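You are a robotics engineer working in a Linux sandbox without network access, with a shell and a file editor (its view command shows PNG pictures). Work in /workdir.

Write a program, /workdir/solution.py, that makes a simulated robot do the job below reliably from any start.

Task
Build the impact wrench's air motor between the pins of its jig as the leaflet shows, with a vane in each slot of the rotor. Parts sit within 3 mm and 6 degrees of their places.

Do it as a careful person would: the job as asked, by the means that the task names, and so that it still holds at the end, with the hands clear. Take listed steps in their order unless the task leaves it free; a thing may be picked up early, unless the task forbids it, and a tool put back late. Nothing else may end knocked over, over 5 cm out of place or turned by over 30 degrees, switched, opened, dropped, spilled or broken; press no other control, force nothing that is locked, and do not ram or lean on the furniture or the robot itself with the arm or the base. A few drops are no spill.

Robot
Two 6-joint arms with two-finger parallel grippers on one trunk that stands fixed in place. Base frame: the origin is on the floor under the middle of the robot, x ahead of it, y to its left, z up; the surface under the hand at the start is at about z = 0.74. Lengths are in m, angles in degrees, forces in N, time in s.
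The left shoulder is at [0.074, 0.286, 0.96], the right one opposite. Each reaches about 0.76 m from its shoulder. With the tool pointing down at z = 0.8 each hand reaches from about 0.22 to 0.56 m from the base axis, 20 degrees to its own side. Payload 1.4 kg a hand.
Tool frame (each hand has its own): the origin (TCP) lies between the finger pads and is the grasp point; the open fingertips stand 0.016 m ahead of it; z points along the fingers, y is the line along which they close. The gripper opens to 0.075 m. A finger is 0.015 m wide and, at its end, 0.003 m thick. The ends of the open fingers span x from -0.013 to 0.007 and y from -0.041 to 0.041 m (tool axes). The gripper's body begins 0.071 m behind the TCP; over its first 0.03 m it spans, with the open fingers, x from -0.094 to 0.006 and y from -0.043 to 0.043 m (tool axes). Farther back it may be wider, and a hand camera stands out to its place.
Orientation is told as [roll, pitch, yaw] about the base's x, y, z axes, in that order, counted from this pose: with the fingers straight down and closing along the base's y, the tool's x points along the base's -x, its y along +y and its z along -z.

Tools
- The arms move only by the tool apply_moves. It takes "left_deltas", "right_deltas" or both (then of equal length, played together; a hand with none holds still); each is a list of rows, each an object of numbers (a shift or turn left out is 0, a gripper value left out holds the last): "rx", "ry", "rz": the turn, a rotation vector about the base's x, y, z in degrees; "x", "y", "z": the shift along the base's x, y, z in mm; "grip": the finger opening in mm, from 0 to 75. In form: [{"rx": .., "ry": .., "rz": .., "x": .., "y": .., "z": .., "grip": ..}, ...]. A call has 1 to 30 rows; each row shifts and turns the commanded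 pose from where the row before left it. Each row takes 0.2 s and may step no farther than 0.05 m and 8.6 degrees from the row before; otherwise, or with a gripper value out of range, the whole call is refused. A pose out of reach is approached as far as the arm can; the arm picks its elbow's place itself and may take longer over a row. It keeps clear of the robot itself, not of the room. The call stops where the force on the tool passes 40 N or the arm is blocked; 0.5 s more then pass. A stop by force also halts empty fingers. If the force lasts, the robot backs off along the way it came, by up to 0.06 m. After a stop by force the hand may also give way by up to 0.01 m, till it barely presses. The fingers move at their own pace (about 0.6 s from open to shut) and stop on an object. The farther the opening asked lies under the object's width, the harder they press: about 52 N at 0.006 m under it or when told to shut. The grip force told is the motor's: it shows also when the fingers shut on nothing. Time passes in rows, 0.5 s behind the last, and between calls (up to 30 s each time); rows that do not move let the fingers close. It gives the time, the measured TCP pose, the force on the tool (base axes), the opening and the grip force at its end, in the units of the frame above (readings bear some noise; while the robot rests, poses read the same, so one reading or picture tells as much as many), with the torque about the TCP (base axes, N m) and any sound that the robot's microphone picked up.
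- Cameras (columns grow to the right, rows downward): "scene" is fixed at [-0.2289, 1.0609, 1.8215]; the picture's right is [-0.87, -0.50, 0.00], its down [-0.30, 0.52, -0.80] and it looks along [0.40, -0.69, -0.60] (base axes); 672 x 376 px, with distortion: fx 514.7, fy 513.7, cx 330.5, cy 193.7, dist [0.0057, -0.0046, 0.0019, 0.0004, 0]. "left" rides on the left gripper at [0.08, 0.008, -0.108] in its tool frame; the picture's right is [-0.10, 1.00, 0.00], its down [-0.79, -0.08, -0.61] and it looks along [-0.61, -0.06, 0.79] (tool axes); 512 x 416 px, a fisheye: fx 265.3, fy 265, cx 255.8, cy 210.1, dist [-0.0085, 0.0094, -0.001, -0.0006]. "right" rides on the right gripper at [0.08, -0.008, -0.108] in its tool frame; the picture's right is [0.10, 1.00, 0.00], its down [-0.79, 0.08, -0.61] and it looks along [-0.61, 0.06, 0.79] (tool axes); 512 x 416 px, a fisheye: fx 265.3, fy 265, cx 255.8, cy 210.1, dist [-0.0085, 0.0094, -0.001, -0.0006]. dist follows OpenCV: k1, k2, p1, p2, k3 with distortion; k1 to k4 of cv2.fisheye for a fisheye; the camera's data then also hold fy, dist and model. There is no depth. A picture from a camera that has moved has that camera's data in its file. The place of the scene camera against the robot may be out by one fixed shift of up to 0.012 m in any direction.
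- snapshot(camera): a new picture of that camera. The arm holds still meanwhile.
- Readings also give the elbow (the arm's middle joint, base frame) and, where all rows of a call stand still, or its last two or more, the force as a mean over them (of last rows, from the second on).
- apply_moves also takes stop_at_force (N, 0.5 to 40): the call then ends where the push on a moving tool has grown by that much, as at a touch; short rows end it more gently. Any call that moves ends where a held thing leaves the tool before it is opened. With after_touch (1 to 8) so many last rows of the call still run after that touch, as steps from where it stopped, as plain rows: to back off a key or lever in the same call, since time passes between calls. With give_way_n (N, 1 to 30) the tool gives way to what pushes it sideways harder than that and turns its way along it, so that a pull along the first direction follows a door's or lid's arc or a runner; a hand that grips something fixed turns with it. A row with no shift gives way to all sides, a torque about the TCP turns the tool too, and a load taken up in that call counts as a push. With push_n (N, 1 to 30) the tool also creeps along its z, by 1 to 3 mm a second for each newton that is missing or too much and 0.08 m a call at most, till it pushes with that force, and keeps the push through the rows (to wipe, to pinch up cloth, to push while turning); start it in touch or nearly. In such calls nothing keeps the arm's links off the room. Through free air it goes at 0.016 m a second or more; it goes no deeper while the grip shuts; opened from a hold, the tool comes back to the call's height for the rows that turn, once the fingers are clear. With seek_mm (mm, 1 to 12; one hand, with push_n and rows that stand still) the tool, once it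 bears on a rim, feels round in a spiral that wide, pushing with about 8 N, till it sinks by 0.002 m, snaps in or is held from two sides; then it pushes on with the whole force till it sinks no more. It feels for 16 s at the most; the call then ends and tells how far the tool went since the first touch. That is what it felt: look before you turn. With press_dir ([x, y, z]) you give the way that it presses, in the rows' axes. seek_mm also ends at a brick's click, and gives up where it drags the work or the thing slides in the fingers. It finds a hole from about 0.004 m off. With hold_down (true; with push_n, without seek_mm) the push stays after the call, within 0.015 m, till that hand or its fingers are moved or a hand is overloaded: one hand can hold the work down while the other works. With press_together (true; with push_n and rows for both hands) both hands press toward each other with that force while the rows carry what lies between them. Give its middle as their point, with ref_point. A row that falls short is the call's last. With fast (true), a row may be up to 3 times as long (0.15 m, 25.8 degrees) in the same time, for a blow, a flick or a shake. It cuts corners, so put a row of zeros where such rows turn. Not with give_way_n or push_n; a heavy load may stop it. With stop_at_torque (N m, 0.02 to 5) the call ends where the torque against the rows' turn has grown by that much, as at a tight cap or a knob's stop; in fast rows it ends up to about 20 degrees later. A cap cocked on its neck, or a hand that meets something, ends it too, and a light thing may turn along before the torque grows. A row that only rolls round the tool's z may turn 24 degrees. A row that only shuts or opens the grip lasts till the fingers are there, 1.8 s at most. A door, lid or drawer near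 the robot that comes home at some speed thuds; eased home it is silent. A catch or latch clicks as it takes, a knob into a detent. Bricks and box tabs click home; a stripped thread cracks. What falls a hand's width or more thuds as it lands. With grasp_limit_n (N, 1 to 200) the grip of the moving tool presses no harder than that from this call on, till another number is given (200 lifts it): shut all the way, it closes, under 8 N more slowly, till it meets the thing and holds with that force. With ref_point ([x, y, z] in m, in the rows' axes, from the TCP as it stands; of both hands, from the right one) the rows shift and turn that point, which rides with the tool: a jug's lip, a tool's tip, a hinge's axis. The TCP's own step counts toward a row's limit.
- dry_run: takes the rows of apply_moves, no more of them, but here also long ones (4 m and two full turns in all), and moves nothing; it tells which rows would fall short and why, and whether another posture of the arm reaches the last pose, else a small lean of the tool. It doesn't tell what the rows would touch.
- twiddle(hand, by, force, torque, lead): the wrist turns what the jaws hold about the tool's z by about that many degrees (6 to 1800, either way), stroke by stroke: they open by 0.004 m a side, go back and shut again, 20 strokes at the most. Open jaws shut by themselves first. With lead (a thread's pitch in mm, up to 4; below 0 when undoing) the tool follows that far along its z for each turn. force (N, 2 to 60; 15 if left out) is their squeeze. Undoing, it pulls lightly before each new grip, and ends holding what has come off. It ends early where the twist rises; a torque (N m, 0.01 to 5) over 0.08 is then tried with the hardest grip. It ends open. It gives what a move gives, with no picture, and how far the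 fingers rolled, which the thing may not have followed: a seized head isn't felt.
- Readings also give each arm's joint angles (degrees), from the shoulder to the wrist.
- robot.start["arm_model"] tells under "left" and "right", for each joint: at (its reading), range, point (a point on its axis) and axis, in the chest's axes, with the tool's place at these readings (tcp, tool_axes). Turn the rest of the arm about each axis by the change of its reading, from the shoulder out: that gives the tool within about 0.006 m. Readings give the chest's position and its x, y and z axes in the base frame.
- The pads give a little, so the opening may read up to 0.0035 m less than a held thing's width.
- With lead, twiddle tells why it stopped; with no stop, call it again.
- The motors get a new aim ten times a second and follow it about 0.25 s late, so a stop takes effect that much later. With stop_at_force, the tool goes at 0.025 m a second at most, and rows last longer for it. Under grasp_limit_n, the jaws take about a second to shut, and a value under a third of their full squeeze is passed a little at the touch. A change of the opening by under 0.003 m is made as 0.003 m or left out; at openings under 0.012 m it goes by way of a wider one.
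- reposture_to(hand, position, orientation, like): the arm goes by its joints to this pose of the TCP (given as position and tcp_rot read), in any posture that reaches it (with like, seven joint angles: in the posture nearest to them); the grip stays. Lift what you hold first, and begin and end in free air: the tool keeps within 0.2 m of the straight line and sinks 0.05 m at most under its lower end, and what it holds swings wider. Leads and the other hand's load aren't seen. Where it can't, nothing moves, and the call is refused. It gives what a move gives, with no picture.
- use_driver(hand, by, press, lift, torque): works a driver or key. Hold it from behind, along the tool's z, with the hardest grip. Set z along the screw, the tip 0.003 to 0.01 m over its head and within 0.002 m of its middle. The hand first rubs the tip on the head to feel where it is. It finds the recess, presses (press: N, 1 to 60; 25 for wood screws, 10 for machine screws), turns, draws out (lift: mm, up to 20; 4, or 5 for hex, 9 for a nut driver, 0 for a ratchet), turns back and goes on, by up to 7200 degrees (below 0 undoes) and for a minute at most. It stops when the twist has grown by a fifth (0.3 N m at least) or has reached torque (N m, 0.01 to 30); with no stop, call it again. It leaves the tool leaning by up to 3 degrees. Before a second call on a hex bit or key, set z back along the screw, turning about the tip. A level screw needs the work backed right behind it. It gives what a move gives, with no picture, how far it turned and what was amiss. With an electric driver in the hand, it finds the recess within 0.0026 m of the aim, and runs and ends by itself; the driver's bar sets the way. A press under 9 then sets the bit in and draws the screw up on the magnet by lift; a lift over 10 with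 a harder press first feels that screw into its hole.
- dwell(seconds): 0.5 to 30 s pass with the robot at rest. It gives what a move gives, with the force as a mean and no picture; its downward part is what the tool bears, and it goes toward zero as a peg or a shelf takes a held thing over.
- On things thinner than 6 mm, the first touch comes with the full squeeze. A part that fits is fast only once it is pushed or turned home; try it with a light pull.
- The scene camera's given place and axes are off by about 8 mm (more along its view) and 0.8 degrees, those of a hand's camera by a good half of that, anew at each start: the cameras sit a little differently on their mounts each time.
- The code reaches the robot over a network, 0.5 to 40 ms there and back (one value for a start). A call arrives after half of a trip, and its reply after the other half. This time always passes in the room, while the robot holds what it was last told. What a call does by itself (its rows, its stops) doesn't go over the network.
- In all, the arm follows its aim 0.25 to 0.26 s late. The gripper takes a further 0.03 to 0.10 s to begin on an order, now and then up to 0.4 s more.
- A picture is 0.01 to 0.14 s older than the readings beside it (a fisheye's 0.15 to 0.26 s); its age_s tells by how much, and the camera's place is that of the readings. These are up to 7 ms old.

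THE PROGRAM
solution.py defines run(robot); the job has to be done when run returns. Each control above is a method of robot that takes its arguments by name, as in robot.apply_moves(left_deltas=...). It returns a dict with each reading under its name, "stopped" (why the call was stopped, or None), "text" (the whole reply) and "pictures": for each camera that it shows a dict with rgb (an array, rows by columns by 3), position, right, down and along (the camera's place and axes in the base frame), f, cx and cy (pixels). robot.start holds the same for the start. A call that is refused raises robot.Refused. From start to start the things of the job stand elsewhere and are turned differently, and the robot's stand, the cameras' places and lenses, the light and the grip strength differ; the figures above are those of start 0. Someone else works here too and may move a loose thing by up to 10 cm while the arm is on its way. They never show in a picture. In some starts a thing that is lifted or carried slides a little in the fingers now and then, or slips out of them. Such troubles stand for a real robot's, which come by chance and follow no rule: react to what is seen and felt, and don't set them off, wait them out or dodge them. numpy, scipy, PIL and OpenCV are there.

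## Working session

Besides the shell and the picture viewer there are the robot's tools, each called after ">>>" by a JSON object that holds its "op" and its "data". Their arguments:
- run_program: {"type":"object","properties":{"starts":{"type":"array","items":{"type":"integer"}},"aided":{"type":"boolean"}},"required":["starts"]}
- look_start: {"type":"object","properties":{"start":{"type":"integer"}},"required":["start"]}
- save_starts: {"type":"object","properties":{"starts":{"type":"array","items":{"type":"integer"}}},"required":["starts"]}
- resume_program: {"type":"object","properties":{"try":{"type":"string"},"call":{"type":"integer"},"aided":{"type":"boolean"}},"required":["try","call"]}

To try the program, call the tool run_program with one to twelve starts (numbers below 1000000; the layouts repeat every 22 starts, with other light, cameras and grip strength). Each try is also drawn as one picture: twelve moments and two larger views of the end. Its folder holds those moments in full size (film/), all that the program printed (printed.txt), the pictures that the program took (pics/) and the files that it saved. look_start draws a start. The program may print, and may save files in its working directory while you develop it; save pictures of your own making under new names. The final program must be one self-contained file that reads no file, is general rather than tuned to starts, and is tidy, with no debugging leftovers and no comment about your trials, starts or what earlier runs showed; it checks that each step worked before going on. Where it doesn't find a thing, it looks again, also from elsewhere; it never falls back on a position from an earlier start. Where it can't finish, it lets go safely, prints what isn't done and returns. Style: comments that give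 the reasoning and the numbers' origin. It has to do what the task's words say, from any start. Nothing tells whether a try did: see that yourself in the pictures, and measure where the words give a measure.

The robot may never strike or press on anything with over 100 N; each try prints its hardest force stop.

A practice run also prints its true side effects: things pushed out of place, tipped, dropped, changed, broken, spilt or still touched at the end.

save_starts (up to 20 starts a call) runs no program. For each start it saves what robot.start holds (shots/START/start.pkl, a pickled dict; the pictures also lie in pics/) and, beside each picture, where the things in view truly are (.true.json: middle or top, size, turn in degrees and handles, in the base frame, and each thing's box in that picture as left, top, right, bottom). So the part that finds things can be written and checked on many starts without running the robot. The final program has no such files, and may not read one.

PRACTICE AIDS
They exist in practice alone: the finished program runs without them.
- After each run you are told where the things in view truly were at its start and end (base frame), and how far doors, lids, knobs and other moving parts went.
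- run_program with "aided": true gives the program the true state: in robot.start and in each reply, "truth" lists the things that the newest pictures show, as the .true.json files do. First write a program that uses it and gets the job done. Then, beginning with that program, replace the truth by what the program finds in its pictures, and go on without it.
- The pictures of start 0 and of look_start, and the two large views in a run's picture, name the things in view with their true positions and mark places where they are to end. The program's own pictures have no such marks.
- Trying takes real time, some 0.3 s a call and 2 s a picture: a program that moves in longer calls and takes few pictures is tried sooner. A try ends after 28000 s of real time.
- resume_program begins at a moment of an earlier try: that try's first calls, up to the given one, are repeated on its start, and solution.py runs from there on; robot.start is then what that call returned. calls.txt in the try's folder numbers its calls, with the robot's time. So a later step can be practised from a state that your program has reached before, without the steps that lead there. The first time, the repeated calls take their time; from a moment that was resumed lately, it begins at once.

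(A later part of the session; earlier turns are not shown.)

```bash
cd /workdir && cat src/30_view.py src/40_chain.py src/50_arm.py
```

```text
# ---------------------------------------------------------------- pictures

class View:
    """One picture of a hand camera (a fisheye), and the camera's pose."""

    def __init__(self, picture):
        self.rgb = np.asarray(picture["rgb"]).astype(np.float32)
        # The square root evens out the contrast of edges in dark and in bright places.
        self.tone = cv2.GaussianBlur(16 * np.sqrt(self.rgb + 8), (0, 0), 0.7)
        self.slopes = [cv2.Sobel(self.tone, -1, *d, scale=0.125) for d in ((1, 0), (0, 1))]
        self.focal = np.array([picture["f"], picture.get("fy", picture["f"])], float)
        self.middle = np.array([picture["cx"], picture["cy"]], float)
        self.lens = np.r_[np.asarray(picture["dist"], float)[3::-1], 1.0]
        axes = np.column_stack([picture["right"], picture["down"], picture["along"]])
        self.told = Pose(1000 * np.asarray(picture["position"]), Rotation.from_matrix(axes).as_matrix())
        self.pose, self.tool, self.hand, self.anchored = self.told, None, [], False

    def place(self, tool, mount, carried):
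        """Sets where the tool was; `carried` lists the (shape, pose) of what rode on it."""
        self.tool, self.pose = tool, tool @ mount
        self.hand = [(shape, tool @ pose) for shape, pose in carried]

    @cached_property
    def colours(self):
        """Logarithms of red to green, of blue to green, and of green, each counted from the green table's.
        That takes out the light and the camera's cast."""
        red, green, blue = np.log(cv2.GaussianBlur(self.rgb, (0, 0), 0.8) + 6).transpose(2, 0, 1)
        colours = np.stack([red - green, blue - green, green], -1)
        lit = colours[green > np.median(green)]
        greenness = -np.maximum(lit[:, 0], lit[:, 1])
        return colours - np.median(lit[greenness > np.percentile(greenness, 80)], axis=0)

    def pixels(self, points):
        q = (points - self.pose.p) @ self.pose.R
        r = np.maximum(np.hypot(q[..., 0], q[..., 1]), 1e-9)
        angle = np.arctan2(r, q[..., 2])
        return q[..., :2] * (angle * np.polyval(self.lens, angle ** 2) / r)[..., None] * self.focal + self.middle

    def rays(self, pixels):
        q = (np.asarray(pixels, float) - self.middle) / self.focal
        r = np.maximum(np.linalg.norm(q, axis=-1), 1e-9)
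        angle = r
        for _ in range(4):
            angle = r / np.polyval(self.lens, angle ** 2)
        return np.concatenate([q * (np.sin(angle) / r)[..., None], np.cos(angle)[..., None]], -1) @ self.pose.R.T

    def shows(self, pixels, margin=4):
        """Inside the frame, and inside the lens's image circle (275 px across its radius)."""
        height, width = self.rgb.shape[:2]
        return ((pixels > margin).all(-1) & (pixels < np.array([width, height]) - 1 - margin).all(-1)
                & (np.linalg.norm(pixels - self.middle, axis=-1) < 272 - margin))

    def sample(self, image, pixels):
        flat = pixels.reshape(len(pixels), -1, 2).astype(np.float32)
        values = cv2.remap(image, flat, None, cv2.INTER_CUBIC, borderMode=cv2.BORDER_REPLICATE)
        return values.reshape(pixels.shape[:-1] + image.shape[2:])

    def trace(self, edges):
        """Where edges lie in the picture, and the unit vector from each toward its left side."""
        at = self.pixels(edges[:, :3])
        along = unit(self.pixels(edges[:, :3] + 0.1 * edges[:, 3:6]) - at)
        return at, along[:, ::-1] * [1, -1]

    def per_mm(self, points, directions):
        """How many pixels each point moves along its direction in the picture for 1 mm along x, y and z."""
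        at = self.pixels(points)
        return np.column_stack([((self.pixels(points + 0.1 * e) - at) * directions).sum(1) for e in (EX, EY, EZ)]) / 0.1

    def find_edges(self, at, across, kinds, reach):
        """How far across (px) the nearest clear edge lies from each place, and its contrast."""
        offsets = np.arange(-reach - 1.5, reach + 1.6, 0.5)
        grid = at[:, None] + offsets[None, :, None] * across[:, None]
        along = (across[:, ::-1] * [-1, 1])[:, None]
        profile = sum(self.sample(self.tone, grid + s * along) for s in (-1, 0, 1)) / 3
        slope = contrast(profile[:, 2:] - profile[:, :-2], kinds)
        before, here, after = slope[:, :-2], slope[:, 1:-1], slope[:, 2:]
        offsets = offsets[2:-2]
        merit = np.where((here >= before) & (here > after), here / (here + 10), 0)
        merit = merit * np.exp(-0.5 * (offsets / (0.7 * reach + 0.3)) ** 2)
        best = (np.arange(len(at)), merit.argmax(1))
        bend = np.maximum(2 * here[best] - before[best] - after[best], 1e-6)
        fine = np.clip((after[best] - before[best]) / (2 * bend), -0.5, 0.5)
        return offsets[best[1]] + 0.5 * fine, np.where(merit[best] > 0, here[best], 0)


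def pixels_for(view, point, length):
    """About how many pixels a length spans at this point."""
    return int(np.clip(view.focal[0] * length / np.linalg.norm(point - view.pose.p), 5, 32))


def contrast(change, kinds):
    """How much of a change of colour (edges first, colours last) is of each edge's kind."""
    shape = (-1,) + (1,) * (change.ndim - 2)
    signed = (change * KINDS[kinds.astype(int)].reshape(shape + (3,))).sum(-1)
    return np.where(kinds.reshape(shape) == ANY, np.linalg.norm(change, axis=-1), np.maximum(signed, 0))


def hidden(points, eye, things, grow):
    """Which points one of the (shape, pose) things hides from `eye`."""
    out = np.zeros(len(points), bool)
    for shape, pose in things:
        back = pose.inv()
        local, local_eye = back @ points, back @ eye
        for solid in shape.solids:
            out |= solid.hides(local, local_eye, grow)
    return out


def visible_edges(view, shape, pose, others=()):
    """The edges of a shape (in its own frame) that the camera should see."""
    edges = shape.edges(pose.inv() @ view.pose.p)
    points = pose @ edges[:, :3]
    keep = view.shows(view.pixels(points)) & ~hidden(points, view.pose.p, [(shape, pose)], -0.3)
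    # Other things are taken a little larger, so that their outlines are not mistaken for this one's.
    keep &= ~hidden(points, view.pose.p, view.hand + list(others), 0.8)
    return edges[keep]


def edge_equations(view, edges, origin, reach):
    """For edges placed in the room: how far (px) the picture wants each moved, how the six
    numbers of a move about `origin` do that, and how clear each edge is (0 to 1)."""
    at, across = view.trace(edges)
    offset, strength = view.find_edges(at, across, edges[:, 6], reach)
    slope = view.per_mm(edges[:, :3], across)
    rows = np.c_[slope, np.radians(np.cross(edges[:, :3] - origin, slope))]
    return offset, rows, strength ** 2 / (strength ** 2 + 3.0 ** 2)


def covariance(spread):
    """Of a pose, from six deviations along the room's axes (or a covariance already)."""
    return np.diag(np.square(spread, dtype=float)) if np.ndim(spread) == 1 else spread


def along(shift, by):
    """The covariance of a pose that may be off by this move."""
    return np.outer(np.r_[shift, by], np.r_[shift, by])


class Fit:
    """A pose found in a picture. `score` is the share of the expected edges that were there,
    `count` how many were expected, `information` the inverse covariance that they give."""

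    def __init__(self, pose, score=0.0, count=0, information=np.zeros((6, 6))):
        self.pose, self.score, self.count, self.information = pose, score, count, information


def fit(views, shape, pose, spread, others=(), reaches=(4, 3, 2, 1.5, 1.2), expected=None):
    """Moves a shape till its edges lie on those of a view, or of a list of views.

    `spread` tells how far it may lie from `expected`.
    """
    expected = expected or pose
    prior = np.linalg.inv(covariance(spread))
    for reach in reaches:
        sights = [(view, placed(visible_edges(view, shape, pose, others), pose)) for view in np.atleast_1d(views)]
        equations = [edge_equations(view, edges, pose.p, reach) for view, edges in sights if len(edges) >= 8]
        if not equations:
            return Fit(pose)
        offset, rows, clear = (np.concatenate(parts) for parts in zip(*equations))
        pull, step = prior @ expected.minus(pose), np.zeros(6)
        for scale in (0.6, 0.4, 0.3, 0.3):
            weight = clear / (1 + ((offset - rows @ step) / (scale * reach)) ** 2) ** 2
            # Neighbouring samples err together, so each counts as if good to 1 px only.
            information = rows.T @ (rows * weight[:, None])
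            step = np.linalg.solve(information + prior, rows.T @ (weight * offset) + pull)
        pose = pose.moved(step[:3], step[3:])
    score = np.mean(clear * np.exp(-0.5 * ((offset - rows @ step) / 0.6) ** 2))
    return Fit(pose, score, len(rows), information)


def slide_to_edges(view, shape, pose, spread, others, radius, keep):
    """The best few poses among those that differ from `pose` by a shift in the picture of up to `radius` px, with their merits."""
    edges = placed(visible_edges(view, shape, pose, others), pose)
    if len(edges) < 8:
        return []
    edges = edges[::max(1, len(edges) // 150)]
    at, across = view.trace(edges)
    gx, gy = view.slopes
    steps = np.arange(-radius, radius + 1)
    u = np.clip(np.round(at[:, 0, None, None]).astype(int) + steps[None, None, :], 0, gx.shape[1] - 1)
    v = np.clip(np.round(at[:, 1, None, None]).astype(int) + steps[None, :, None], 0, gx.shape[0] - 1)
    nx, ny = (across[:, k, None, None, None].astype(np.float32) for k in (0, 1))
    su, sv = gx[v, u], gy[v, u]
    with_it, against = contrast(su * nx + sv * ny, edges[:, 6]), np.linalg.norm(su * ny - sv * nx, axis=3)
    merit = (np.maximum(with_it - against, 0) / (with_it + 4)).mean(0)
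    peaks = np.argwhere(merit == cv2.dilate(merit, np.ones((5, 5))))
    peaks = peaks[np.argsort(-merit[tuple(peaks.T)])[:keep]]
    middle = edges[:, :3].mean(0)
    rays = view.rays(view.pixels(middle) + steps[peaks[:, ::-1]])
    # Along each ray, the place that the spread makes likeliest.
    weighted = np.linalg.solve(covariance(spread)[:3, :3], rays.T).T
    distances = weighted @ (middle - view.pose.p) / (weighted * rays).sum(1)
    return [Fit(pose.moved(view.pose.p + distance * ray - middle), merit[tuple(peak)]) for distance, ray, peak in zip(distances, rays, peaks)]


def best(fits):
    return max(fits, key=lambda found: found.score, default=Fit(Pose()))


def ranked(fits, count):
    return sorted(fits, key=lambda found: -found.score)[:count]


def search(view, shape, poses, spread, others=(), radius=12, keep=2):
    """The best fit that starts within `radius` px of one of these poses."""
    starts = [start for pose in poses for start in slide_to_edges(view, shape, pose, spread, others, radius, keep)]
    rough = [fit(view, shape, start.pose, spread, others, (4, 2.5, 1.5)) for start in ranked(starts, 6)]
    return best(fit(view, shape, found.pose, spread, others, (2.5, 1.5, 1.2, 1.2)) for found in ranked(rough, 3))


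def spin_to_marks(view, shape, pose, others, within=180.0, keep=2):
    """The best few of the poses that differ from `pose` by a turn about the shape's axis."""
    within = min(within, shape.SYMMETRY / 2)
    poses = [pose @ upright((0, 0, 0), angle) for angle in np.arange(-within, within, 3.0)]
    marks = [placed(shape.marks(turned.inv() @ view.pose.p), turned) for turned in poses]
    edges, owner = np.vstack(marks), np.repeat(np.arange(len(poses)), [len(some) for some in marks])
    seen = view.shows(view.pixels(edges[:, :3])) & ~hidden(edges[:, :3], view.pose.p, view.hand + list(others), 0.8)
    seen &= np.concatenate([~hidden(some[:, :3], view.pose.p, [(shape, turned)], -0.3) for some, turned in zip(marks, poses)])
    if not seen.any():
        return [pose]
    offset, strength = view.find_edges(*view.trace(edges[seen]), edges[seen, 6], 2)
    there = strength / (strength + 6) * np.exp(-0.5 * (offset / 1.2) ** 2)
    merit = np.bincount(owner[seen], there, len(poses)) / (np.bincount(owner[seen], minlength=len(poses)) + 10)
    peaks = np.flatnonzero((merit >= np.roll(merit, 1)) & (merit >= np.roll(merit, -1)))
    return [poses[k] for k in peaks[np.argsort(-merit[peaks])[:keep]]]


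def locate(view, shape, poses, spread, others=(), radius=12, within=180.0):
    """Like `search`; a round thing may also be turned about its axis by up to `within`."""
    if not shape.SYMMETRY:
        return search(view, shape, poses, spread, others, radius)
    rough = search(view, Only(shape, shape.outline), poses, spread, others, radius)
    if rough.score < 0.3:
        return rough
    spread = covariance(spread) + along(np.zeros(3), 5 * rough.pose.R[:, 2])
    return best(fit(view, shape, pose, spread, others, (2.5, 2, 1.5, 1.2, 1.2))
                for pose in spin_to_marks(view, shape, rough.pose, others, within))


def measure_mount(picture, told):
    """Where a hand's camera truly sits in the tool frame, from the outlines of the open fingers.

    It is off by some millimetres and tenths of a degree. The fingers are tried at several distances,
    since their two edges are easily mixed up.
    """
    view, hand = View(picture), Hand(OPEN)
    view.pose, hand.solids = told, []
    spread = [4, 4, 4, 0.45, 0.45, 0.45]
    starts = [start for depth in (-10, -5, 0, 5, 10)
              for start in slide_to_edges(view, hand, Pose(depth * told.R[:, 2]), spread, (), 30, 1)]
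    found = best(fit(view, hand, start.pose, spread, (), (6, 4, 3, 2, 1.5, 1.2), Pose()) for start in starts)
    return Fit(found.pose.inv() @ told, found.score)


class Plan:
    """What some views show of the level plane at one height, as a map with 2 mm cells.

    `test` picks out colours; `marked` tells for each cell what share of the views that see it show
    such a colour. A view doesn't see a cell if its line of sight meets something that is known.
    """
    CELL = 2.0

    def __init__(self, views, corner, size, height, known, test):
        x, y = np.meshgrid(*(np.arange(low, low + length, self.CELL) for low, length in zip(corner, size)), indexing="ij")
        self.points = np.stack([x, y, height + 0 * x], -1)
        seeing, marking = np.zeros(x.shape), np.zeros(x.shape)
        for view in views:
            eye, pixels = view.pose.p, view.pixels(self.points)
            feet = eye + (self.points[::2, ::2] - eye) * eye[2] / max(eye[2] - height, 1)
            covered = hidden(feet.reshape(-1, 3), eye, view.hand + known, 2.5).reshape(feet.shape[:2])
            seen = view.shows(pixels) & ~covered.repeat(2, 0).repeat(2, 1)[:len(x), :x.shape[1]]
            seeing += seen
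            marking += seen & test(*np.moveaxis(view.sample(view.colours, pixels), -1, 0))
        self.seen, self.marked = seeing > 0, marking / np.maximum(seeing, 1)

    def at(self, cells, points):
        index = np.round((points[..., :2] - self.points[0, 0, :2]) / self.CELL).astype(int)
        return cells[tuple(np.moveaxis(np.clip(index, 0, np.array(cells.shape) - 1), -1, 0))]

    def share(self, kernel):
        """How much of what is seen of a kernel around each cell is marked; mostly unseen counts as little."""
        weights = (kernel / kernel.sum()).astype(np.float32)
        total = lambda cells: cv2.filter2D(cells.astype(np.float32), -1, weights, borderType=cv2.BORDER_CONSTANT)
        return total(self.marked) / np.maximum(total(self.seen), 0.45)

    def spots(self, shape, yaws, count):
        """Poses on the table at which a shape's footprint is marked and a band around it is not, the clearest first."""
        reach = self.CELL * (np.linalg.norm(shape.points[:, :2], axis=1).max() // self.CELL + 8)
        steps = np.arange(-reach, reach + 1, self.CELL)
        around = np.stack(np.meshgrid(steps, steps, [2.0], indexing="ij"), -1)[:, :, 0]
        gaps = [shape.gap(upright((0, 0, 0), -yaw) @ around) for yaw in yaws]
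        merits = np.array([self.share(gap < 0) - 1.3 * self.share((gap > 2) & (gap < 14)) for gap in gaps])
        merit = cv2.GaussianBlur(merits.max(0), (0, 0), 1.5)
        peaks = np.argwhere((merit == cv2.dilate(merit, np.ones((21, 21)))) & (merit > 0.08))
        return [upright(self.points[i, j] * [1, 1, 0], yaws[merits[:, i, j].argmax()])
                for i, j in peaks[np.argsort(-merit[tuple(peaks.T)])[:count]]]

# ---------------------------------------------------------------- an arm's joints

def angle_about(axis, a, b):
    """The angle from a to b about an axis that is square to both."""
    return np.degrees(np.arctan2((np.cross(a, b) * axis).sum(-1), (a * b).sum(-1)))


class Chain:
    """The arm as the robot tells it: a waist, three parallel joints (shoulder, elbow, wrist),
    a sideways joint, and the tool's roll, whose axes meet."""
    # Close to a straight elbow (14 degrees) the tool lies centimetres from where it is read.
    LEAST_ELBOW = 30.0

    def __init__(self, model, chest):
        used = [0, 1, 3, 4, 5, 6]  # the model lists a seventh joint that these arms lack
        mirrored = np.sign(model["axis"][0][2])  # the left arm counts three of its joints the other way
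        signs = np.array([mirrored, 1, 1, 1, mirrored, mirrored])[:, None]
        self.at = np.array(model["at"])[used] * signs[:, 0]
        self.low, self.high = np.sort(np.array(model["range"])[used] * signs).T
        self.low[2] = self.LEAST_ELBOW
        self.points = chest @ (1000 * np.array(model["point"])[used])
        self.axes = unit(np.array(model["axis"])[used] * signs) @ chest.R.T
        self.tool = chest @ Pose(1000 * np.array(model["tcp"]), Rotation.from_matrix(np.transpose(model["tool_axes"])).as_matrix())
        waist, shoulder, elbow, wrist, sideways, roll = self.points
        centre = roll + (sideways - roll) @ self.axes[5] * self.axes[5]
        self.centre = self.tool.inv() @ centre
        self.shoulder = np.linalg.norm((shoulder - waist)[:2]), shoulder[2]
        self.links = np.linalg.norm([elbow - shoulder, wrist - elbow, centre - wrist], axis=1)
        self.zero = self.at - self._angles(self.tool.p, self.tool.R)

    def forward(self, joints):
        """The tool's pose, and a point on each joint's axis with its direction."""
        pose, points, axes = Pose(), [], []
        for point, axis, R in zip(self.points, self.axes, turn(self.axes * (joints - self.at)[:, None])):
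            points.append(pose @ point)
            axes.append(pose.R @ axis)
            pose = pose @ Pose(point - R @ point, R)
        return pose @ self.tool, np.array(points), np.array(axes)

    def _angles(self, p, R):
        upper, fore, drop = self.links
        centre = p + R @ self.centre - self.points[0] * [1, 1, 0]
        outward = unit(centre * [1, 1, 0])
        across = np.cross(EZ, outward)
        sideways = unit(np.cross(across, R[..., 2]))
        down = np.cross(sideways, across)
        span = centre - drop * down - outward * self.shoulder[0] - EZ * self.shoulder[1]
        length = np.linalg.norm(span, axis=-1)
        bend = np.arccos(np.clip((length ** 2 - upper ** 2 - fore ** 2) / (2 * upper * fore), -1, 1))
        shoulder = angle_about(across, EZ, span) - np.degrees(np.arctan2(fore * np.sin(bend), upper + fore * np.cos(bend)))
        wrist = angle_about(across, -EZ, down) - shoulder - np.degrees(bend)
        return np.stack([angle_about(EZ, EX, outward), shoulder, np.degrees(bend), wrist,
                         angle_about(sideways, down, R[..., 2]), angle_about(R[..., 2], sideways, R[..., 0])], -1)

    def inverse(self, p, R):
        """The joint angles for one tool pose or for many; a pose too far away gets a straight elbow."""
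        middle = (self.low + self.high) / 2
        return middle + wrap(self.zero + self._angles(p, R) - middle)

    def room(self, joints):
        """How many degrees are left to the nearest end of a joint's range."""
        return np.minimum(joints - self.low, self.high - joints).min(-1)

# ---------------------------------------------------------------- moving an arm
# The room's frame is the jig's: the origin lies on the table under its middle, x points away from its label.

class Trouble(Exception):
    """A step did not work out; whoever started it looks again and tries anew."""


FINGERS_DOWN = np.diag([-1.0, 1.0, -1.0])
TABLE = 740.0  # height in the base frame
OPEN = 75.0
OVER_ALL = 100.0  # loads travel this high: the pins and the rotor's shaft end 86 mm above the table


def attitude(yaw, lean):
    """The tool with its fingers closing level. They lean by `lean` from straight down toward the heading `yaw`."""
    angles = np.stack(np.broadcast_arrays(-np.asarray(lean, float), yaw), -1)
    return Rotation.from_euler("yz", angles, degrees=True).as_matrix() @ FINGERS_DOWN


class Calibration:
    """Tells where the tools truly are from where they are read, and learns that from sightings of the jig.

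    Offsets of the joints and a sag under gravity explain the readings' error to about 1 mm and 0.25 degrees;
    the rest is play. They are kept in a Kalman filter, with the place of the robot's base.
    """
    BASE = [25, 25, 4, 0.3, 0.3, 3]
    ARM = [1.5, 1.5, 1.5, 3, 2.5, 1] + [0.7] * 3 + [1, 1, 1, 0.25, 0.25, 0.25]  # offsets, sag, the hand on its flange
    PLAY = np.diag([1.3, 1.3, 1.3, 0.25, 0.25, 0.25]) ** 2

    def __init__(self):
        self.base = Pose(-EZ * TABLE)
        self.covariance = np.diag(self.BASE + 2 * self.ARM) ** 2
        self.values = np.zeros(len(self.covariance))

    def error(self, arm, reading, values):
        """The error as two factors: the true pose is first @ reading @ second."""
        offsets, sag, flange = np.split(values[6:].reshape(2, -1)[int(arm.side == "right")], [6, 9])
        joints = arm.chain.inverse(reading.p, reading.R)
        tool, points, axes = arm.chain.forward(joints)
        levers = (np.cross(tool @ [-20, 0, -90] - points[1:4], -EZ) * axes[1:4]).sum(1) / [300, 300, 100]
        bent = arm.chain.forward(joints + offsets + np.r_[0, sag * levers, 0, 0])[0]
        return self.base.moved(values[:3], values[3:6]) @ bent @ tool.inv(), Pose(flange[:3], turn(flange[3:]))

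    def true(self, arm, reading, values=None):
        first, second = self.error(arm, reading, self.values if values is None else values)
        return first @ reading @ second

    def reading_for(self, arm, pose):
        reading = self.base.inv() @ pose
        for _ in range(3):
            first, second = self.error(arm, reading, self.values)
            reading = first.inv() @ pose @ second.inv()
        return reading

    def slopes(self, arm, reading):
        """How the jig would seem to move with each of the values."""
        back = self.true(arm, reading).inv()
        return np.column_stack([(self.true(arm, reading, self.values + 0.01 * step) @ back).minus(Pose()) / 0.01
                                for step in np.eye(len(self.values))])

    def learn(self, arm, reading, jig):
        slopes = self.slopes(arm, reading)
        miss = jig.pose.minus(Pose())
        spread = slopes @ self.covariance @ slopes.T + self.PLAY + np.linalg.inv(jig.information + 1e-3 * np.eye(6))
        # A sighting far from all that was seen before tells more about the moment than about the arm.
        spread *= max(1.0, miss @ np.linalg.solve(spread, miss) / 20)
        gain = self.covariance @ slopes.T @ np.linalg.inv(spread)
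        self.values = self.values - gain @ miss
        self.covariance = self.covariance - gain @ slopes @ self.covariance


class Arm:
    def __init__(self, robot, side, calibration):
        self.robot, self.side, self.calibration = robot, side, calibration
        self.outward = 1 if side == "left" else -1
        start = robot.start
        self.chain = Chain(start["arm_model"][side], Pose(1000 * np.array(start["chest position"]), np.transpose(start["chest axes"])))
        self.take_readings(start)
        self.aim = self.reading  # what the arm was last told, in the terms of its readings
        self.slack = np.zeros(6)  # how far the last picture showed the tool from where that should put it
        self.told_mount = self.mount = self.reading.inv() @ View(start["pictures"][side]).told
        self.held = None
        self.correction = Pose()  # from the calibration's pose of the tool to the one last seen
        self.travelled = True

    def take_readings(self, reply):
        rotation = Rotation.from_euler("xyz", reply[self.side + "_tcp_rot"], degrees=True).as_matrix() @ FINGERS_DOWN
        self.reading = Pose(1000 * np.array(reply[self.side + "_position"]), rotation)
        self.opening = 1000 * reply[self.side + "_grip_width"]
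        self.force = np.array(reply[self.side + "_contact_force"])

    @property
    def goal(self):
        """Where the tool should be, going by what it was told."""
        return self.calibration.true(self, self.aim).moved(self.slack[:3], self.slack[3:])

    def joints(self, p, R):
        """The joint angles for tool poses in the room, good to the few degrees that the readings err."""
        back = self.calibration.base.inv()
        return self.chain.inverse(back @ p, back.R @ R)

    def play(self, rows):
        for first in range(0, len(rows), 30):
            reply = self.robot.apply_moves(**{self.side + "_deltas": rows[first:first + 30]})
            self.take_readings(reply)
            # After a stop, or a row that fell short, the robot goes on from where the tool is.
            if reply["stopped"] or np.linalg.norm(self.reading.p - self.aim.p) > 25 and first + 30 >= len(rows):
                self.aim = self.reading
                raise Trouble(f"the {self.side} arm was stopped ({reply['stopped'] or 'it fell short'})")

    def follow(self, aims, pace, turning=6.0):
        """Goes through these aims by rows of at most `pace` mm and `turning` degrees."""
        rows = []
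        for aim in aims:
            step = aim.minus(self.aim)
            count = int(max(np.linalg.norm(step[:3]) / pace, np.linalg.norm(step[3:]) / turning)) + 1
            rows += [dict(zip(("x", "y", "z", "rx", "ry", "rz"), (step / count).tolist()))] * count
            self.aim = aim
        self.play(rows)

    def aim_for(self, pose):
        return self.calibration.reading_for(self, pose.moved(-self.slack[:3], -self.slack[3:]))

    def move(self, *poses, pace=10.0, turning=6.0):
        """A short way through poses in the room."""
        self.follow([self.aim_for(pose) for pose in poses], pace, turning)

    def come_down(self, pose):
        """Friction and backlash leave each joint up to 0.3 degrees behind, which swallows a small step.
        So a fine move goes by way of a pose above, from which each joint arrives from the same side each time."""
        aim = self.aim_for(pose)
        joints = self.chain.inverse(aim.p + EZ * 10, aim.R)
        swung = self.chain.forward(joints + [0.6, 0, 0, 0, 1.6, -1.5])[0]  # these three cancel at the TCP
        self.follow([swung, aim], pace=4)

    def fingers(self, opening):
        self.play([{"grip": float(np.clip(opening, 0, OPEN))}])

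    def lowest(self, pose):
        """The height of the lowest point of the hand and its load."""
        points = Hand(self.opening).points
        if self.held:
            points = np.vstack([points, self.held.grip @ self.held.shape.points])
        return (pose @ points)[:, 2].min()

    def within_reach(self, aim):
        """An aim in free air, drawn toward the arm's waist as far as the joints need."""
        inward = unit((self.chain.points[0] - aim.p) * [1, 1, 0])
        shifts = np.outer(np.arange(0, 150, 3.0), inward)
        fits = self.chain.room(self.chain.inverse(aim.p + shifts, np.tile(aim.R, (len(shifts), 1, 1)))) > 0.5
        return aim.moved(shifts[fits.argmax()])

    def travel(self, pose):
        """Up, across over everything on the table, and down to a pose."""
        start = self.goal
        self.slack, self.correction, self.travelled = np.zeros(6), Pose(), True
        high = lambda at: at.moved(EZ * max(0.0, OVER_ALL - self.lowest(at)))
        first, last = (self.within_reach(self.aim_for(high(at))) for at in (start, pose))
        ends = [self.chain.inverse(aim.p, aim.R) for aim in (first, last)]
        count = int(max(np.linalg.norm(last.p - first.p) / 28, np.abs(ends[1] - ends[0]).max() / 6)) + 1
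        across = []
        for share in np.arange(count + 1) / count:
            # Turning as the joints would keeps them within their ranges.
            aim = Pose(first.p + share * (last.p - first.p), self.chain.forward(ends[0] + share * (ends[1] - ends[0]))[0].R)
            across.append(self.within_reach(self.aim_for(high(self.calibration.true(self, aim)))))
        self.follow(across + [self.aim_for(pose)], pace=30, turning=8)

    def park(self):
        """Out of the other arm's way, beside its own shoulder."""
        pose = self.calibration.base @ Pose([260, 400 * self.outward, TABLE + 250], attitude(20 * self.outward, 0))
        if np.linalg.norm(pose.p - self.goal.p) > 60:
            self.travel(pose)
```

```bash
cd /workdir && cat src/60_find.py src/70_bench.py src/80_moves.py src/90_job.py
```

```text
# ---------------------------------------------------------------- finding the things
# The colours' bounds (see View.colours) lie between the green table's and the things', in any light.

# Shares of a shape's edges that must be there. True fits reach 0.55 to 0.85, false ones hardly 0.4.
SEEN, CLEARLY = 0.42, 0.56
WORK_AREA = (-320, -340), (460, 760)  # corner and size: all that the arms reach around the jig


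def not_table(red, blue, light):
    return (red > 0.1) | (blue > 0.12) | (light < -0.7)


def wood(red, blue, light):
    return (red > 0.2) & (blue < -0.06)


def jig_blue(red, blue, light):
    return blue - 0.5 * red > 0.15


def colour_at(view, points):
    return np.median(view.sample(view.colours, view.pixels(points)), axis=0)


def trusted(found, count):
    """A fit of fewer edges than this may be chance."""
    return found if found.count >= count else Fit(found.pose)


def find_jig(view):
    """Before the jig is known, the room's frame is the robot's."""
    spots = Plan([view], (280, -250), (440, 560), 6, [], jig_blue).spots(Jig(), range(-40, 41, 10), 3)
    return best(trusted(search(view, Jig(), [spot.moved(by=EZ * yaw) for yaw in (-7, 0, 7)], [20, 20, 12, 3, 3, 20]), 150)
                for spot in spots)


def likely_spots(views, shape, known):
    """Where on the table a blob has about this shape's size and is not yet accounted for."""
    if isinstance(shape, Leaflet):
        return [Pose(EX * 120)]
    if isinstance(shape, Rack):
        return Plan(views, *WORK_AREA, shape.HEIGHT, known, wood).spots(shape, range(0, 180, 6), 5)
    if isinstance(shape, Ring):
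        return Plan(views, *WORK_AREA, 0.9 * shape.HEIGHT, known, not_table).spots(shape, [0], 5)
    # The rotor mirrors the table, so its blob may be faint; it is likeliest in its rack or near it.
    hole = next(pose @ Pose(np.r_[Rack.HOLE, Rack.HEIGHT]) for other, pose in known if isinstance(other, Rack))
    spots = Plan(views, *WORK_AREA, 24, known, not_table).spots(shape, [0], 10)
    return [hole] + sorted(spots, key=lambda spot: np.linalg.norm(spot.p - hole.p))[:4]


def find_leaflet(view, shape, spot, known):
    poses = [spot.moved(EX * x, EZ * yaw) for x in (-45, -15, 15, 45) for yaw in (-6, 0, 6)]
    found = trusted(search(view, shape, poses, [15, 0.1, 0.1, 0.1, 0.1, 4], known, keep=1), 60)
    return Fit(upright(found.pose.p * EX, found.pose.yaw), found.score, found.count)


def right_shade(view, shape, pose):
    """The two end plates are of one size, but the black one is darker than the table and the bronze one is not."""
    if not isinstance(shape, (BlackPlate, BronzePlate)):
        return True
    return (colour_at(view, pose @ arc(20, shape.HEIGHT)[:, :3])[2] < -0.12) == isinstance(shape, BlackPlate)


def find_ring(view, shape, spot, known):
    found = locate(view, shape, [spot], [15, 15, 3, 1, 1, 30], known, pixels_for(view, spot.p, 16))
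    return trusted(found, 130) if right_shade(view, shape, found.pose) else Fit(found.pose)


def find_rack(view, shape, spot, known):
    poses = [spot.moved(by=EZ * yaw) for yaw in (-5, 0, 5)]
    found = trusted(search(view, shape, poses, [15, 15, 3, 1, 1, 8], known, pixels_for(view, spot.p, 20)), 100)
    quarters = [rectangle(*sorted((10 * a, 46 * a)), *sorted((15 * b, 76 * b)), shape.HEIGHT) for a in (-1, 1) for b in (-1, 1)]
    if not all(wood(*colour_at(view, found.pose @ quarter[:, :3])) for quarter in quarters):
        return Fit(found.pose)
    # Both ends have the same outline; the vanes, redder than the wood, tell them apart.
    redness = lambda pose: sum(colour_at(view, pose @ line((x, y, 22), (x, y, 42))[:, :3])[0] for x, y in shape.SLOTS)
    return Fit(max((found.pose @ upright((0, 0, 0), yaw) for yaw in (0, 180)), key=redness), found.score, found.count)


def find_standing_rotor(view, shape, spot, known):
    """In the rack's hole, or on its stub."""
    pose = upright(np.r_[spot.p[:2], max(spot.p[2], shape.STUB)])
    return trusted(locate(view, shape, [pose], [12, 12, 3, 1.5, 1.5, 30], known, pixels_for(view, spot.p, 22)), 150)


def grain(views, middle, count):
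    """The few directions, level or sloping, along which most edges near a point run in all these views."""
    steps = np.arange(-18, 19, 1.5)
    points = middle + np.stack(np.meshgrid(steps, steps, [0, 10]), -1).reshape(-1, 3)
    ways, slopes = np.meshgrid(np.arange(-88, 92, 4), np.arange(-40, 41, 5), indexing="ij")
    directions = (attitude(ways.ravel(), slopes.ravel()) @ -EX).reshape(ways.shape + (3,))
    votes = 0
    for view in views:
        change = np.column_stack([view.sample(slope, view.pixels(points)).mean(1) for slope in view.slopes])
        weight = np.minimum(np.linalg.norm(change, axis=1), 15)
        # Seen from the camera, a direction along its line of sight would fit every edge.
        seen = unit(directions - (directions @ unit(middle - view.pose.p))[..., None] * unit(middle - view.pose.p))
        votes = votes + np.log(np.exp(-0.5 * (seen @ unit(view.per_mm(points, change)).T / 0.07) ** 2) @ weight + 1)
    peaks = np.argwhere(votes == cv2.dilate(votes, np.ones((7, 7))))
    return directions[tuple(peaks[np.argsort(-votes[tuple(peaks.T)])[:count]].T)]


def find_fallen_rotor(views, shape, spot, known):
    """Lying or leaning. Its slots give its axis; it takes views from two sides to tell its ends apart."""
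    middle, spread = spot.p + EZ * shape.RADIUS, [15, 15, 5, 6, 6, 6]
    poses = [Pose(middle, turn_onto(EZ, end * axis)) @ upright(-EZ * shape.HEIGHT / 2, spin)
             for axis in grain(views, middle, 2) for end in (1, -1) for spin in (0, 15, 30, 45)]
    starts = [start for view in views for pose in poses
              for start in slide_to_edges(view, shape, pose, spread, known, pixels_for(view, middle, 24), 1)]
    fits = [fit(views, shape, start.pose, spread, known, (5, 4, 3, 2.5)) for start in ranked(starts, 24)]
    flipped = Pose(EZ * shape.HEIGHT, turn(EX * 180))

    def judged(pose):
        """The views agree to about 1 mm only, so each gets a fit of its own."""
        pose = fit(views, shape, pose, spread, known, (3, 2.5, 2)).pose
        scores = [[fit(view, part, pose, [1] * 6, known, (2, 1.2)).score for part in (shape, Only(shape, shape.ends))] for view in views]
        return Fit(pose, np.mean(scores))

    return best(judged(pose) for found in ranked(fits, 3) for pose in (found.pose, found.pose @ flipped))


FINDERS = {Leaflet: find_leaflet, BlackPlate: find_ring, BronzePlate: find_ring, Cylinder: find_ring,
           Rack: find_rack, Rotor: find_standing_rotor}

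# ---------------------------------------------------------------- what the robot knows of the bench

class Thing:
    """`pose` is where it was last seen, in the room; while a hand holds it, `grip` is its pose in the tool frame."""

    def __init__(self, shape):
        self.shape, self.pose, self.grip = shape, None, None


def play_in_grip(thing):
    """The covariance of a held thing's pose in the tool frame. The pads centre it and square it;
    it may slide along them, swing about the line between them, and a round thing may roll."""
    spread = covariance([3, 0.4, 3, 0.5, 4, 0.5])
    return spread + along(np.zeros(3), 4 * thing.grip.R[:, 2]) if thing.shape.SYMMETRY else spread


class Bench:
    # Where each arm looks over the table from: the distance from its waist, the heading toward
    # the robot's middle, the height and the lean. The leaflet stays clear of the hand at that height.
    LOOKOUTS = [(320, 10, 240, 0), (440, 8, 230, 10), (450, 33, 220, 10), (370, 38, 230, 3)]

    def __init__(self, robot):
        self.robot, self.calibration = robot, Calibration()
        self.arms = [Arm(robot, side, self.calibration) for side in ("left", "right")]
        self.jig, self.leaflet, self.rack = Thing(Jig()), Thing(Leaflet()), Thing(Rack())
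        self.black, self.cylinder, self.bronze = Thing(BlackPlate()), Thing(Cylinder()), Thing(BronzePlate())
        self.rotor, self.vanes = Thing(Rotor()), [Thing(Vane()) for _ in Rack.SLOTS]
        self.things = [self.jig, self.leaflet, self.rack, self.bronze, self.black, self.cylinder, self.rotor] + self.vanes
        self.built = []  # the things that are in their places in the jig
        self.overview, self.table = [], None

    def known(self, *but):
        """The (shape, pose) of the things that stand at known places."""
        return [(thing.shape, thing.pose) for thing in self.things if thing.pose and not thing.grip and thing not in but]

    def travel(self, arm, pose):
        for other in self.arms:
            if other is not arm:
                other.park()
        arm.travel(pose)

    def picture(self, arm):
        arm.take_readings(self.robot.dwell(seconds=0.5))  # a picture is up to 0.26 s old
        return self.robot.snapshot(camera=arm.side)["pictures"][arm.side]

    def look(self, arm):
        """Takes a picture. That shows how a held thing sits in the hand and, if the jig is in it, where the tool truly is."""
        view = View(self.picture(arm))
        carried = [(Hand(arm.opening), Pose())]
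        if arm.held:
            view.place(Pose(), arm.mount, carried)
            self.measure_grip(view, arm.held)
            carried.append((arm.held.shape, arm.held.grip))
        expected = self.calibration.true(arm, arm.reading)
        view.place(arm.correction @ expected, arm.mount, carried)
        self.sight_jig(view, arm, arm.reading, carried, 8 if arm.travelled else 4)
        arm.correction = view.tool @ expected.inv()
        arm.slack = view.tool.minus(self.calibration.true(arm, arm.aim))
        arm.travelled = False
        return view

    def sight_jig(self, view, arm, reading, carried, error):
        """Corrects a view's pose, which may be off by `error` mm, by the jig in it."""
        spread = [error, error, error, error / 5, error / 5, error / 5]
        found = search(view, self.jig.shape, [Pose()], spread, self.known(self.jig), pixels_for(view, np.zeros(3), 1.5 * error))
        view.anchored = found.score > SEEN and found.count > 100
        if view.anchored:
            if arm.travelled:
                self.calibration.learn(arm, reading, found)
            view.place(found.pose.inv() @ view.tool, arm.mount, carried)

    def measure_grip(self, view, thing):
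        spread = play_in_grip(thing)
        found = fit(view, thing.shape, thing.grip, spread)
        if found.score < CLEARLY:
            swung = [Pose(R=turn(EY * angle)) @ thing.grip for angle in range(-30, 31, 10)]
            found = best([found, locate(view, thing.shape, swung, spread, (), 24, within=15)])
        if found.score < SEEN:
            raise Trouble(f"the {thing.shape.NAME} is not to be seen in the hand")
        thing.grip = found.pose

    def see(self, view, thing, error=5.0, within=12.0):
        """Finds a thing anew within about `error` mm of its last place; tells whether it was there."""
        spread = [error, error, error / 2, 1, 1, 4] if thing.pose.tilt < 10 else [error, error, error / 2, 4, 4, 6]
        found = locate(view, thing.shape, [thing.pose], spread, self.known(thing), pixels_for(view, thing.pose.p, 1.5 * error), within)
        if found.score < SEEN or found.count < 40:
            return False
        thing.pose = found.pose
        return True

    def survey(self):
        """Looks over the table with both hands, and learns the arms' errors from the jig in these pictures."""
        shots = []
        for arm in self.arms:
            for distance, inward, height, lean in self.LOOKOUTS:
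                yaw = -inward * arm.outward
                place = arm.chain.points[0] * [1, 1, 0] + distance * level(yaw) + EZ * (TABLE + height)
                self.travel(arm, self.calibration.base @ Pose(place, attitude(yaw, lean)))
                shots.append((arm, self.picture(arm), arm.reading))
            if arm.mount is arm.told_mount:
                found = best(measure_mount(picture, arm.told_mount) for _, picture, _ in shots[-2:])
                if found.score < CLEARLY:
                    raise Trouble(f"the {arm.side} camera doesn't show its fingers")
                arm.mount = found.pose
        carried = [(Hand(OPEN), Pose())]
        views = [(View(picture), arm, reading) for arm, picture, reading in shots]
        place = lambda view, arm, reading: view.place(self.calibration.true(arm, reading), arm.mount, carried)
        if not self.jig.pose:
            for shot in views:
                place(*shot)
            found = best(find_jig(view) for view, _, _ in views[1:3] + views[5:7])
            if found.score < SEEN:
                raise Trouble("the jig is not to be found")
            self.calibration.base = upright(found.pose.p * [1, 1, 0], found.pose.yaw).inv() @ self.calibration.base
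            self.jig.pose = Pose()
        for shot in sorted(views, key=lambda shot: np.linalg.norm(self.calibration.true(*shot[1:]).p)):
            place(*shot)
            self.sight_jig(*shot, carried, 25)
        for shot in views:
            place(*shot)
        self.overview = [view for view, _, _ in views]
        self.table = Plan(self.overview, *WORK_AREA, 10, [], not_table)
        for thing in self.things[1:]:
            if thing not in self.built:
                thing.pose = None
        for thing in (self.leaflet, self.rack, self.bronze, self.black, self.cylinder, self.rotor):
            if thing not in self.built and not self.find(thing):
                raise Trouble(f"the {thing.shape.NAME} is not to be found")

    def find(self, thing):
        """Looks for a thing in the overview and, where that leaves a doubt, from close up."""
        finder, known = FINDERS[type(thing.shape)], self.known(thing)
        spots, found = likely_spots(self.overview, thing.shape, known), Fit(Pose())
        for spot in spots:
            middle = spot.p + EZ * 15
            clear = [view for view in self.overview
                     if view.shows(view.pixels(middle), 20) and not hidden(middle[None], view.pose.p, view.hand, 5)[0]]
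            clear.sort(key=lambda view: np.linalg.norm(view.pose.p - middle))
            found = best([found] + [finder(view, thing.shape, spot, known) for view in clear[:3]])
            if found.score > CLEARLY:
                break
        if found.score < CLEARLY and thing is not self.leaflet:
            for spot in spots[thing is self.rotor:]:
                views = [self.inspect(spot.p)]
                found = best([found, finder(views[0], thing.shape, spot, known)])
                if found.score < CLEARLY and thing is self.rotor:
                    for _ in range(2):
                        views.append(self.inspect(spot.p, views))
                    found = best([found, find_fallen_rotor(views, thing.shape, spot, known)])
                if found.score > CLEARLY or found.score > SEEN and len(views) > 1:
                    break
        if found.score < SEEN:
            return False
        thing.pose = found.pose
        if thing is self.rack:
            for vane, slot in zip(self.vanes, Rack.SLOTS):
                if vane not in self.built:
                    vane.pose = thing.pose @ Pose(np.r_[slot, Rack.SLOT_FLOOR])
        return True

    def inspect(self, point, before=()):
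        """A view of a place on the table from as near as is safe, and from another side than those before."""
        yaws, leans = (grid.ravel() for grid in np.meshgrid(np.arange(-100, 101, 10), np.arange(0, 51, 10)))
        R = attitude(yaws, leans)
        p = np.tile(point * [1, 1, 0] + EZ * (OVER_ALL + 18), (len(R), 1))
        apart = np.min([np.abs(wrap(yaws - heading(point - view.pose.p))) for view in before] + [60 + 0 * yaws], axis=0)
        merits = np.array([self.ease(arm, p, R, [OPEN], [0], self.known()) for arm in self.arms])
        merits += 0.7 * apart - 0.2 * leans - 0.1 * np.abs(yaws)
        if merits.max() == -np.inf:
            raise Trouble("a place on the table is out of reach")
        side, choice = np.unravel_index(merits.argmax(), merits.shape)
        self.travel(self.arms[side], Pose(p[choice], R[choice]))
        return self.look(self.arms[side])

    def ease(self, arm, p, R, openings, lifts, obstacles):
        """How well each of many tool poses suits: -inf if a joint or something around forbids it.
        The joints must also allow the poses that lie higher by `lifts`."""
        room = np.min([arm.chain.room(arm.joints(p + EZ * lift, R)) for lift in lifts], axis=0)
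        ease = np.full(len(p), -np.inf)
        usable = np.flatnonzero(room > 3)
        if not len(usable):
            return ease
        p, R, gap = p[usable], R[usable], np.inf
        near = lambda points: points[np.linalg.norm(points[:, None] - p[None, ::7], axis=2).min(1) < 200]
        around = near(np.vstack([pose @ shape.points for shape, pose in obstacles]))
        for opening in openings:
            hand = Hand(opening, whole=True)
            points = hand.points @ R.transpose(0, 2, 1) + p[:, None]
            gap = np.minimum(gap, 3 * points[..., 2].min(1))  # the table is flat and well known
            gap = np.minimum(gap, hand.gap((around - p[:, None]) @ R).min(1, initial=np.inf))
            for shape, pose in obstacles:
                gap = np.minimum(gap, shape.gap(pose.inv() @ points).min(1) - (3 if isinstance(shape, Leaflet) else 0))
        # Other things on the bench are not modelled: the hand's bulk should keep above them.
        bulk = points[:, hand.points[:, 2] < -30]
        risk = (self.table.at(self.table.marked, bulk) * np.clip(55 - bulk[..., 2], 0, 20)).max(1)
        merit = np.minimum(room[usable], 15) + 3 * np.minimum(gap, 5) - 0.5 * risk
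        ease[usable] = np.where(gap > 1, merit, -np.inf)
        return ease

# ---------------------------------------------------------------- taking things up and setting them down

PAD = 11.0  # the middle of the pads' ends lies this far ahead of the TCP


class Grasps:
    """Ways to hold a thing: tool poses (p, R) in its frame, and what each is worth beforehand.

    `place` gives the middle of the pads' ends for each lean, as (back from the axis, height).
    `width` is what the fingers meet, `opening` how wide they come, `lift` how far up they are clear of it.
    """

    def __init__(self, yaws, leans, places, width, opening, lift):
        rows = [(yaw, lean, *place) for yaw in yaws for lean in leans for place in places(lean)]
        self.yaw, self.lean, back, height = np.array(rows, float).T
        self.R = attitude(self.yaw, self.lean)
        self.p = np.outer(height, EZ) - back[:, None] * (attitude(self.yaw, 0) @ -EX) - PAD * self.R[..., 2]
        self.worth = -0.15 * np.abs(self.lean - 15) - 0.5 * back
        self.width, self.opening, self.lift = width, opening, lift
        self.release = min(OPEN, max(width + 9, 13))  # under 12 mm the fingers go by way of a wider opening

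    def tools(self, pose, which=slice(None)):
        return pose @ self.p[which], pose.R @ self.R[which]


def tip_drop(lean):
    """How far the fingers' lowest corner lies below the middle of the pads' ends."""
    return 5 * np.cos(np.radians(lean)) + 6.5 * np.abs(np.sin(np.radians(lean)))


def ring_grasps(shape):
    """Across the outside, away from the notches; an end plate with the fingertips 2 mm above its underside."""
    yaws = [yaw for yaw in range(0, 360, 6) if abs(wrap(yaw - 90, 180)) > 27]
    places = lambda lean: [(0, max(2 + tip_drop(lean), shape.HEIGHT - 13))]
    return Grasps(yaws, range(0, 51, 5), places, 2 * shape.RADIUS, OPEN, 35)


def level_yaws(pose, step):
    """Yaws in a thing's frame; if it lies, they include those at which the fingers close level."""
    return heading(pose.R[2]) + np.arange(0, 360, step)


def shaft_grasps(pose):
    leans = range(0, 51, 5) if pose.tilt < 20 else range(45, 71, 5)
    return Grasps(level_yaws(pose, 10 if pose.tilt < 20 else 180), leans, lambda lean: [(0, 52)], 2 * Rotor.SHAFT_R, 34, 30)


def body_grasps(pose):
    """Of a rotor that lies: from above, with the pads' ends a little past its axis."""
    grasps = Grasps([heading(-pose.R[2])], range(40, 141, 5), lambda lean: [(-2, 14), (-2, 20)], 2 * Rotor.RADIUS, 60, 45)
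    grasps.worth = -0.15 * np.abs(grasps.lean - 90)
    return grasps


def vane_grasps():
    """By the faces, at the top, so that most of it can go into its slot."""
    places = lambda lean: [(back, Vane.HEIGHT - 5) for back in (0, 1.5, 3, 4.5)]
    return Grasps([0, 180], range(5, 51, 5), places, 2 * Vane.HALF_Y, 24, 28)


class Move:
    """A plan: this arm takes the thing with the tool at `grasp` in the thing's frame, and brings it to `goal`."""

    def __init__(self, arm, thing, grasps, which, goal, merit):
        self.arm, self.thing, self.grasps, self.goal, self.merit = arm, thing, grasps, goal, merit
        self.grasp = Pose(grasps.p[which], grasps.R[which])


class Handling(Bench):
    def plan(self, thing, grasps, goals, worths=0.0, start=None, lift=None):
        """The best move of a thing to one of these goals, or None."""
        start, around, moves = start or thing.pose, self.known(thing), []
        lowest = lambda pose: (pose @ thing.shape.points)[:, 2].min()
        for arm in self.arms:
            taking = grasps.worth + self.ease(arm, *grasps.tools(start), [grasps.opening], [0, grasps.lift + 10],
                                              around + [(thing.shape, start)])
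            which = np.flatnonzero(taking > -np.inf)
            if len(which):
                p, R = (np.concatenate(parts) for parts in zip(*(grasps.tools(goal, which) for goal in goals)))
                lifts = [0, OVER_ALL - lowest(goals[0]) if lift is None else lift]
                setting = self.ease(arm, p, R, [grasps.width, grasps.release], lifts, around)
                merits = setting.reshape(len(goals), -1) + taking[which] + np.reshape(worths, (-1, 1))
                goal, grasp = np.unravel_index(merits.argmax(), merits.shape)
                moves.append(Move(arm, thing, grasps, which[grasp], goals[goal], merits.max()))
        return max((move for move in moves if move.merit > -np.inf), key=lambda move: move.merit, default=None)

    def close_on(self, move):
        """Brings the fingers around a thing, looking at it on the way, and shuts them."""
        arm, thing, grasps = move.arm, move.thing, move.grasps
        planned = thing.pose
        self.travel(arm, (thing.pose @ move.grasp).moved(EZ * grasps.lift))
        arm.fingers(grasps.opening)
        for lift in (10, 0, 0, 0, None):
            view = self.look(arm)
            if not self.see_again(view, thing, 8 if lift else 4):
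                raise Moved(thing)
            if np.abs(thing.pose.minus(planned)).max() > 15:
                raise Trouble(f"the {thing.shape.NAME} is not where it was")
            miss = np.abs((thing.pose @ move.grasp).minus(view.tool))
            if miss[:3].max() < 0.8 and miss[3:].max() < 1.5:
                break
            if lift is None and miss.max() > 2.5:
                raise Trouble(f"the hand doesn't get to the {thing.shape.NAME}")
            if lift:
                arm.move((thing.pose @ move.grasp).moved(EZ * lift))
            elif lift is not None:
                arm.come_down(thing.pose @ move.grasp)
        arm.fingers(0)
        if not -4 < arm.opening - grasps.width < 2 or arm.opening < 0.5:
            arm.fingers(grasps.release)
            raise Trouble(f"the fingers missed the {thing.shape.NAME}")
        # The pads have centred it between them.
        grip = view.tool.inv() @ thing.pose
        arm.held, thing.grip = thing, grip.moved(-EY * (grip @ (EZ * (move.grasp @ (EZ * PAD))[2]))[1])

    def see_again(self, view, thing, error):
        return self.see(view, thing, error)

    def pick(self, move):
        self.close_on(move)
        move.arm.move(move.arm.goal.moved(EZ * (move.grasps.lift + 10)), pace=6)
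        self.look(move.arm)

    def let_go(self, move):
        arm, thing = move.arm, move.thing
        thing.pose, thing.grip, arm.held = arm.goal @ thing.grip, None, None
        arm.fingers(move.grasps.release)
        arm.move(arm.goal.moved(EZ * move.grasps.lift), pace=6)

    def align(self, arm, target, within):
        """Brings the held thing to a pose in free air; `within` is the level distance that will do."""
        for _ in range(6):
            arm.come_down(target @ arm.held.grip.inv())
            view = self.look(arm)
            miss = target.minus(view.tool @ arm.held.grip)
            if np.linalg.norm(miss[:2]) < within and abs(miss[2]) < 1.2 and np.abs(miss[3:]).max() < 1.0:
                return
        if np.abs(miss).max() > 2:
            raise Trouble(f"the hand doesn't bring the {arm.held.shape.NAME} to its place")

    def lower(self, arm, target, wiggle=0.0):
        """Lowers the held thing to a pose; tells how far it stays above that.

        The arm gives by about 1 mm per newton up and down, so a thing that stands on a rim bears on it lightly,
        and a wiggle (a widening spiral) lets it find the opening.
        """
        tool = target @ arm.held.grip.inv()
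        spiral = [tool.moved(wiggle * min(1, (step + 4) / 20) * level(45 * step)) for step in range(24 if wiggle else 0)]
        arm.move(tool, *spiral, tool, pace=4)
        return (self.look(arm).tool @ arm.held.grip).p[2] - target.p[2]

    def enter(self, arm, goal, rim, within):
        """Starts the held thing into an opening, which it meets `rim` mm above its goal."""
        for attempt in range(3):
            self.align(arm, goal.moved(EZ * (rim + 3)), within)
            for wiggle in (0, 2 + attempt):
                if self.lower(arm, goal.moved(EZ * (rim - 7)), wiggle) < 3:
                    return
        raise Trouble(f"the {arm.held.shape.NAME} doesn't go in")

    def seat(self, arm, goal):
        """Lowers the held thing till it rests at its goal."""
        for wiggle in (0, 1.5, 2.5):
            if self.lower(arm, goal.moved(-EZ * 2), wiggle) < 3.2:
                return
        raise Trouble(f"the {arm.held.shape.NAME} doesn't go down to its seat")


class Moved(Trouble):
    def __init__(self, thing):
        super().__init__(f"the {thing.shape.NAME} is gone from where it was")
        self.thing = thing

# ---------------------------------------------------------------- the job

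ON_BLACK = Jig.SEAT + BlackPlate.HEIGHT
ON_CYLINDER = ON_BLACK + Cylinder.HEIGHT


class Job(Handling):
    def fit_ring(self, ring, height):
        # The leaflet has the cylinder's thick wall on the label's side.
        goals = [upright(EZ * height, yaw) for yaw in range(-90, 270, ring.shape.SYMMETRY)]
        move = self.plan(ring, ring_grasps(ring.shape), goals)
        self.pick(move)
        self.travel(move.arm, move.goal.moved(EZ * (Jig.PIN_TOP + 12 - height)) @ ring.grip.inv())
        self.look(move.arm)
        self.enter(move.arm, move.goal, Jig.PIN_TOP - height, 0.4)
        self.seat(move.arm, move.goal)
        self.let_go(move)
        self.see(self.look(move.arm), ring)
        self.built.append(ring)

    def fit_rotor(self):
        rotor = self.rotor
        move = self.plan(rotor, shaft_grasps(rotor.pose), [upright(EZ * ON_BLACK, yaw) for yaw in range(0, 360, 10)])
        self.pick(move)
        arm, bore = move.arm, self.cylinder.pose @ np.r_[Cylinder.BORE_AT, 0] * [1, 1, 0]
        self.travel(arm, move.goal.moved(bore + EZ * (Cylinder.HEIGHT + 12)) @ rotor.grip.inv())
        self.look(arm)
        self.enter(arm, move.goal.moved(bore), Cylinder.HEIGHT, 1.0)
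        arm.move(move.goal.moved(bore + EZ * 16) @ rotor.grip.inv(), pace=4)
        self.lower(arm, move.goal.moved(EZ * 14))
        self.seat(arm, move.goal)
        self.let_go(move)
        self.see(self.look(arm), rotor)
        self.built.append(rotor)


def run(robot):
    job = Job(robot)
    job.survey()
    job.fit_ring(job.black, Jig.SEAT)
    job.fit_ring(job.cylinder, ON_BLACK)
    job.fit_rotor()
    job.fit_ring(job.bronze, ON_CYLINDER)
```

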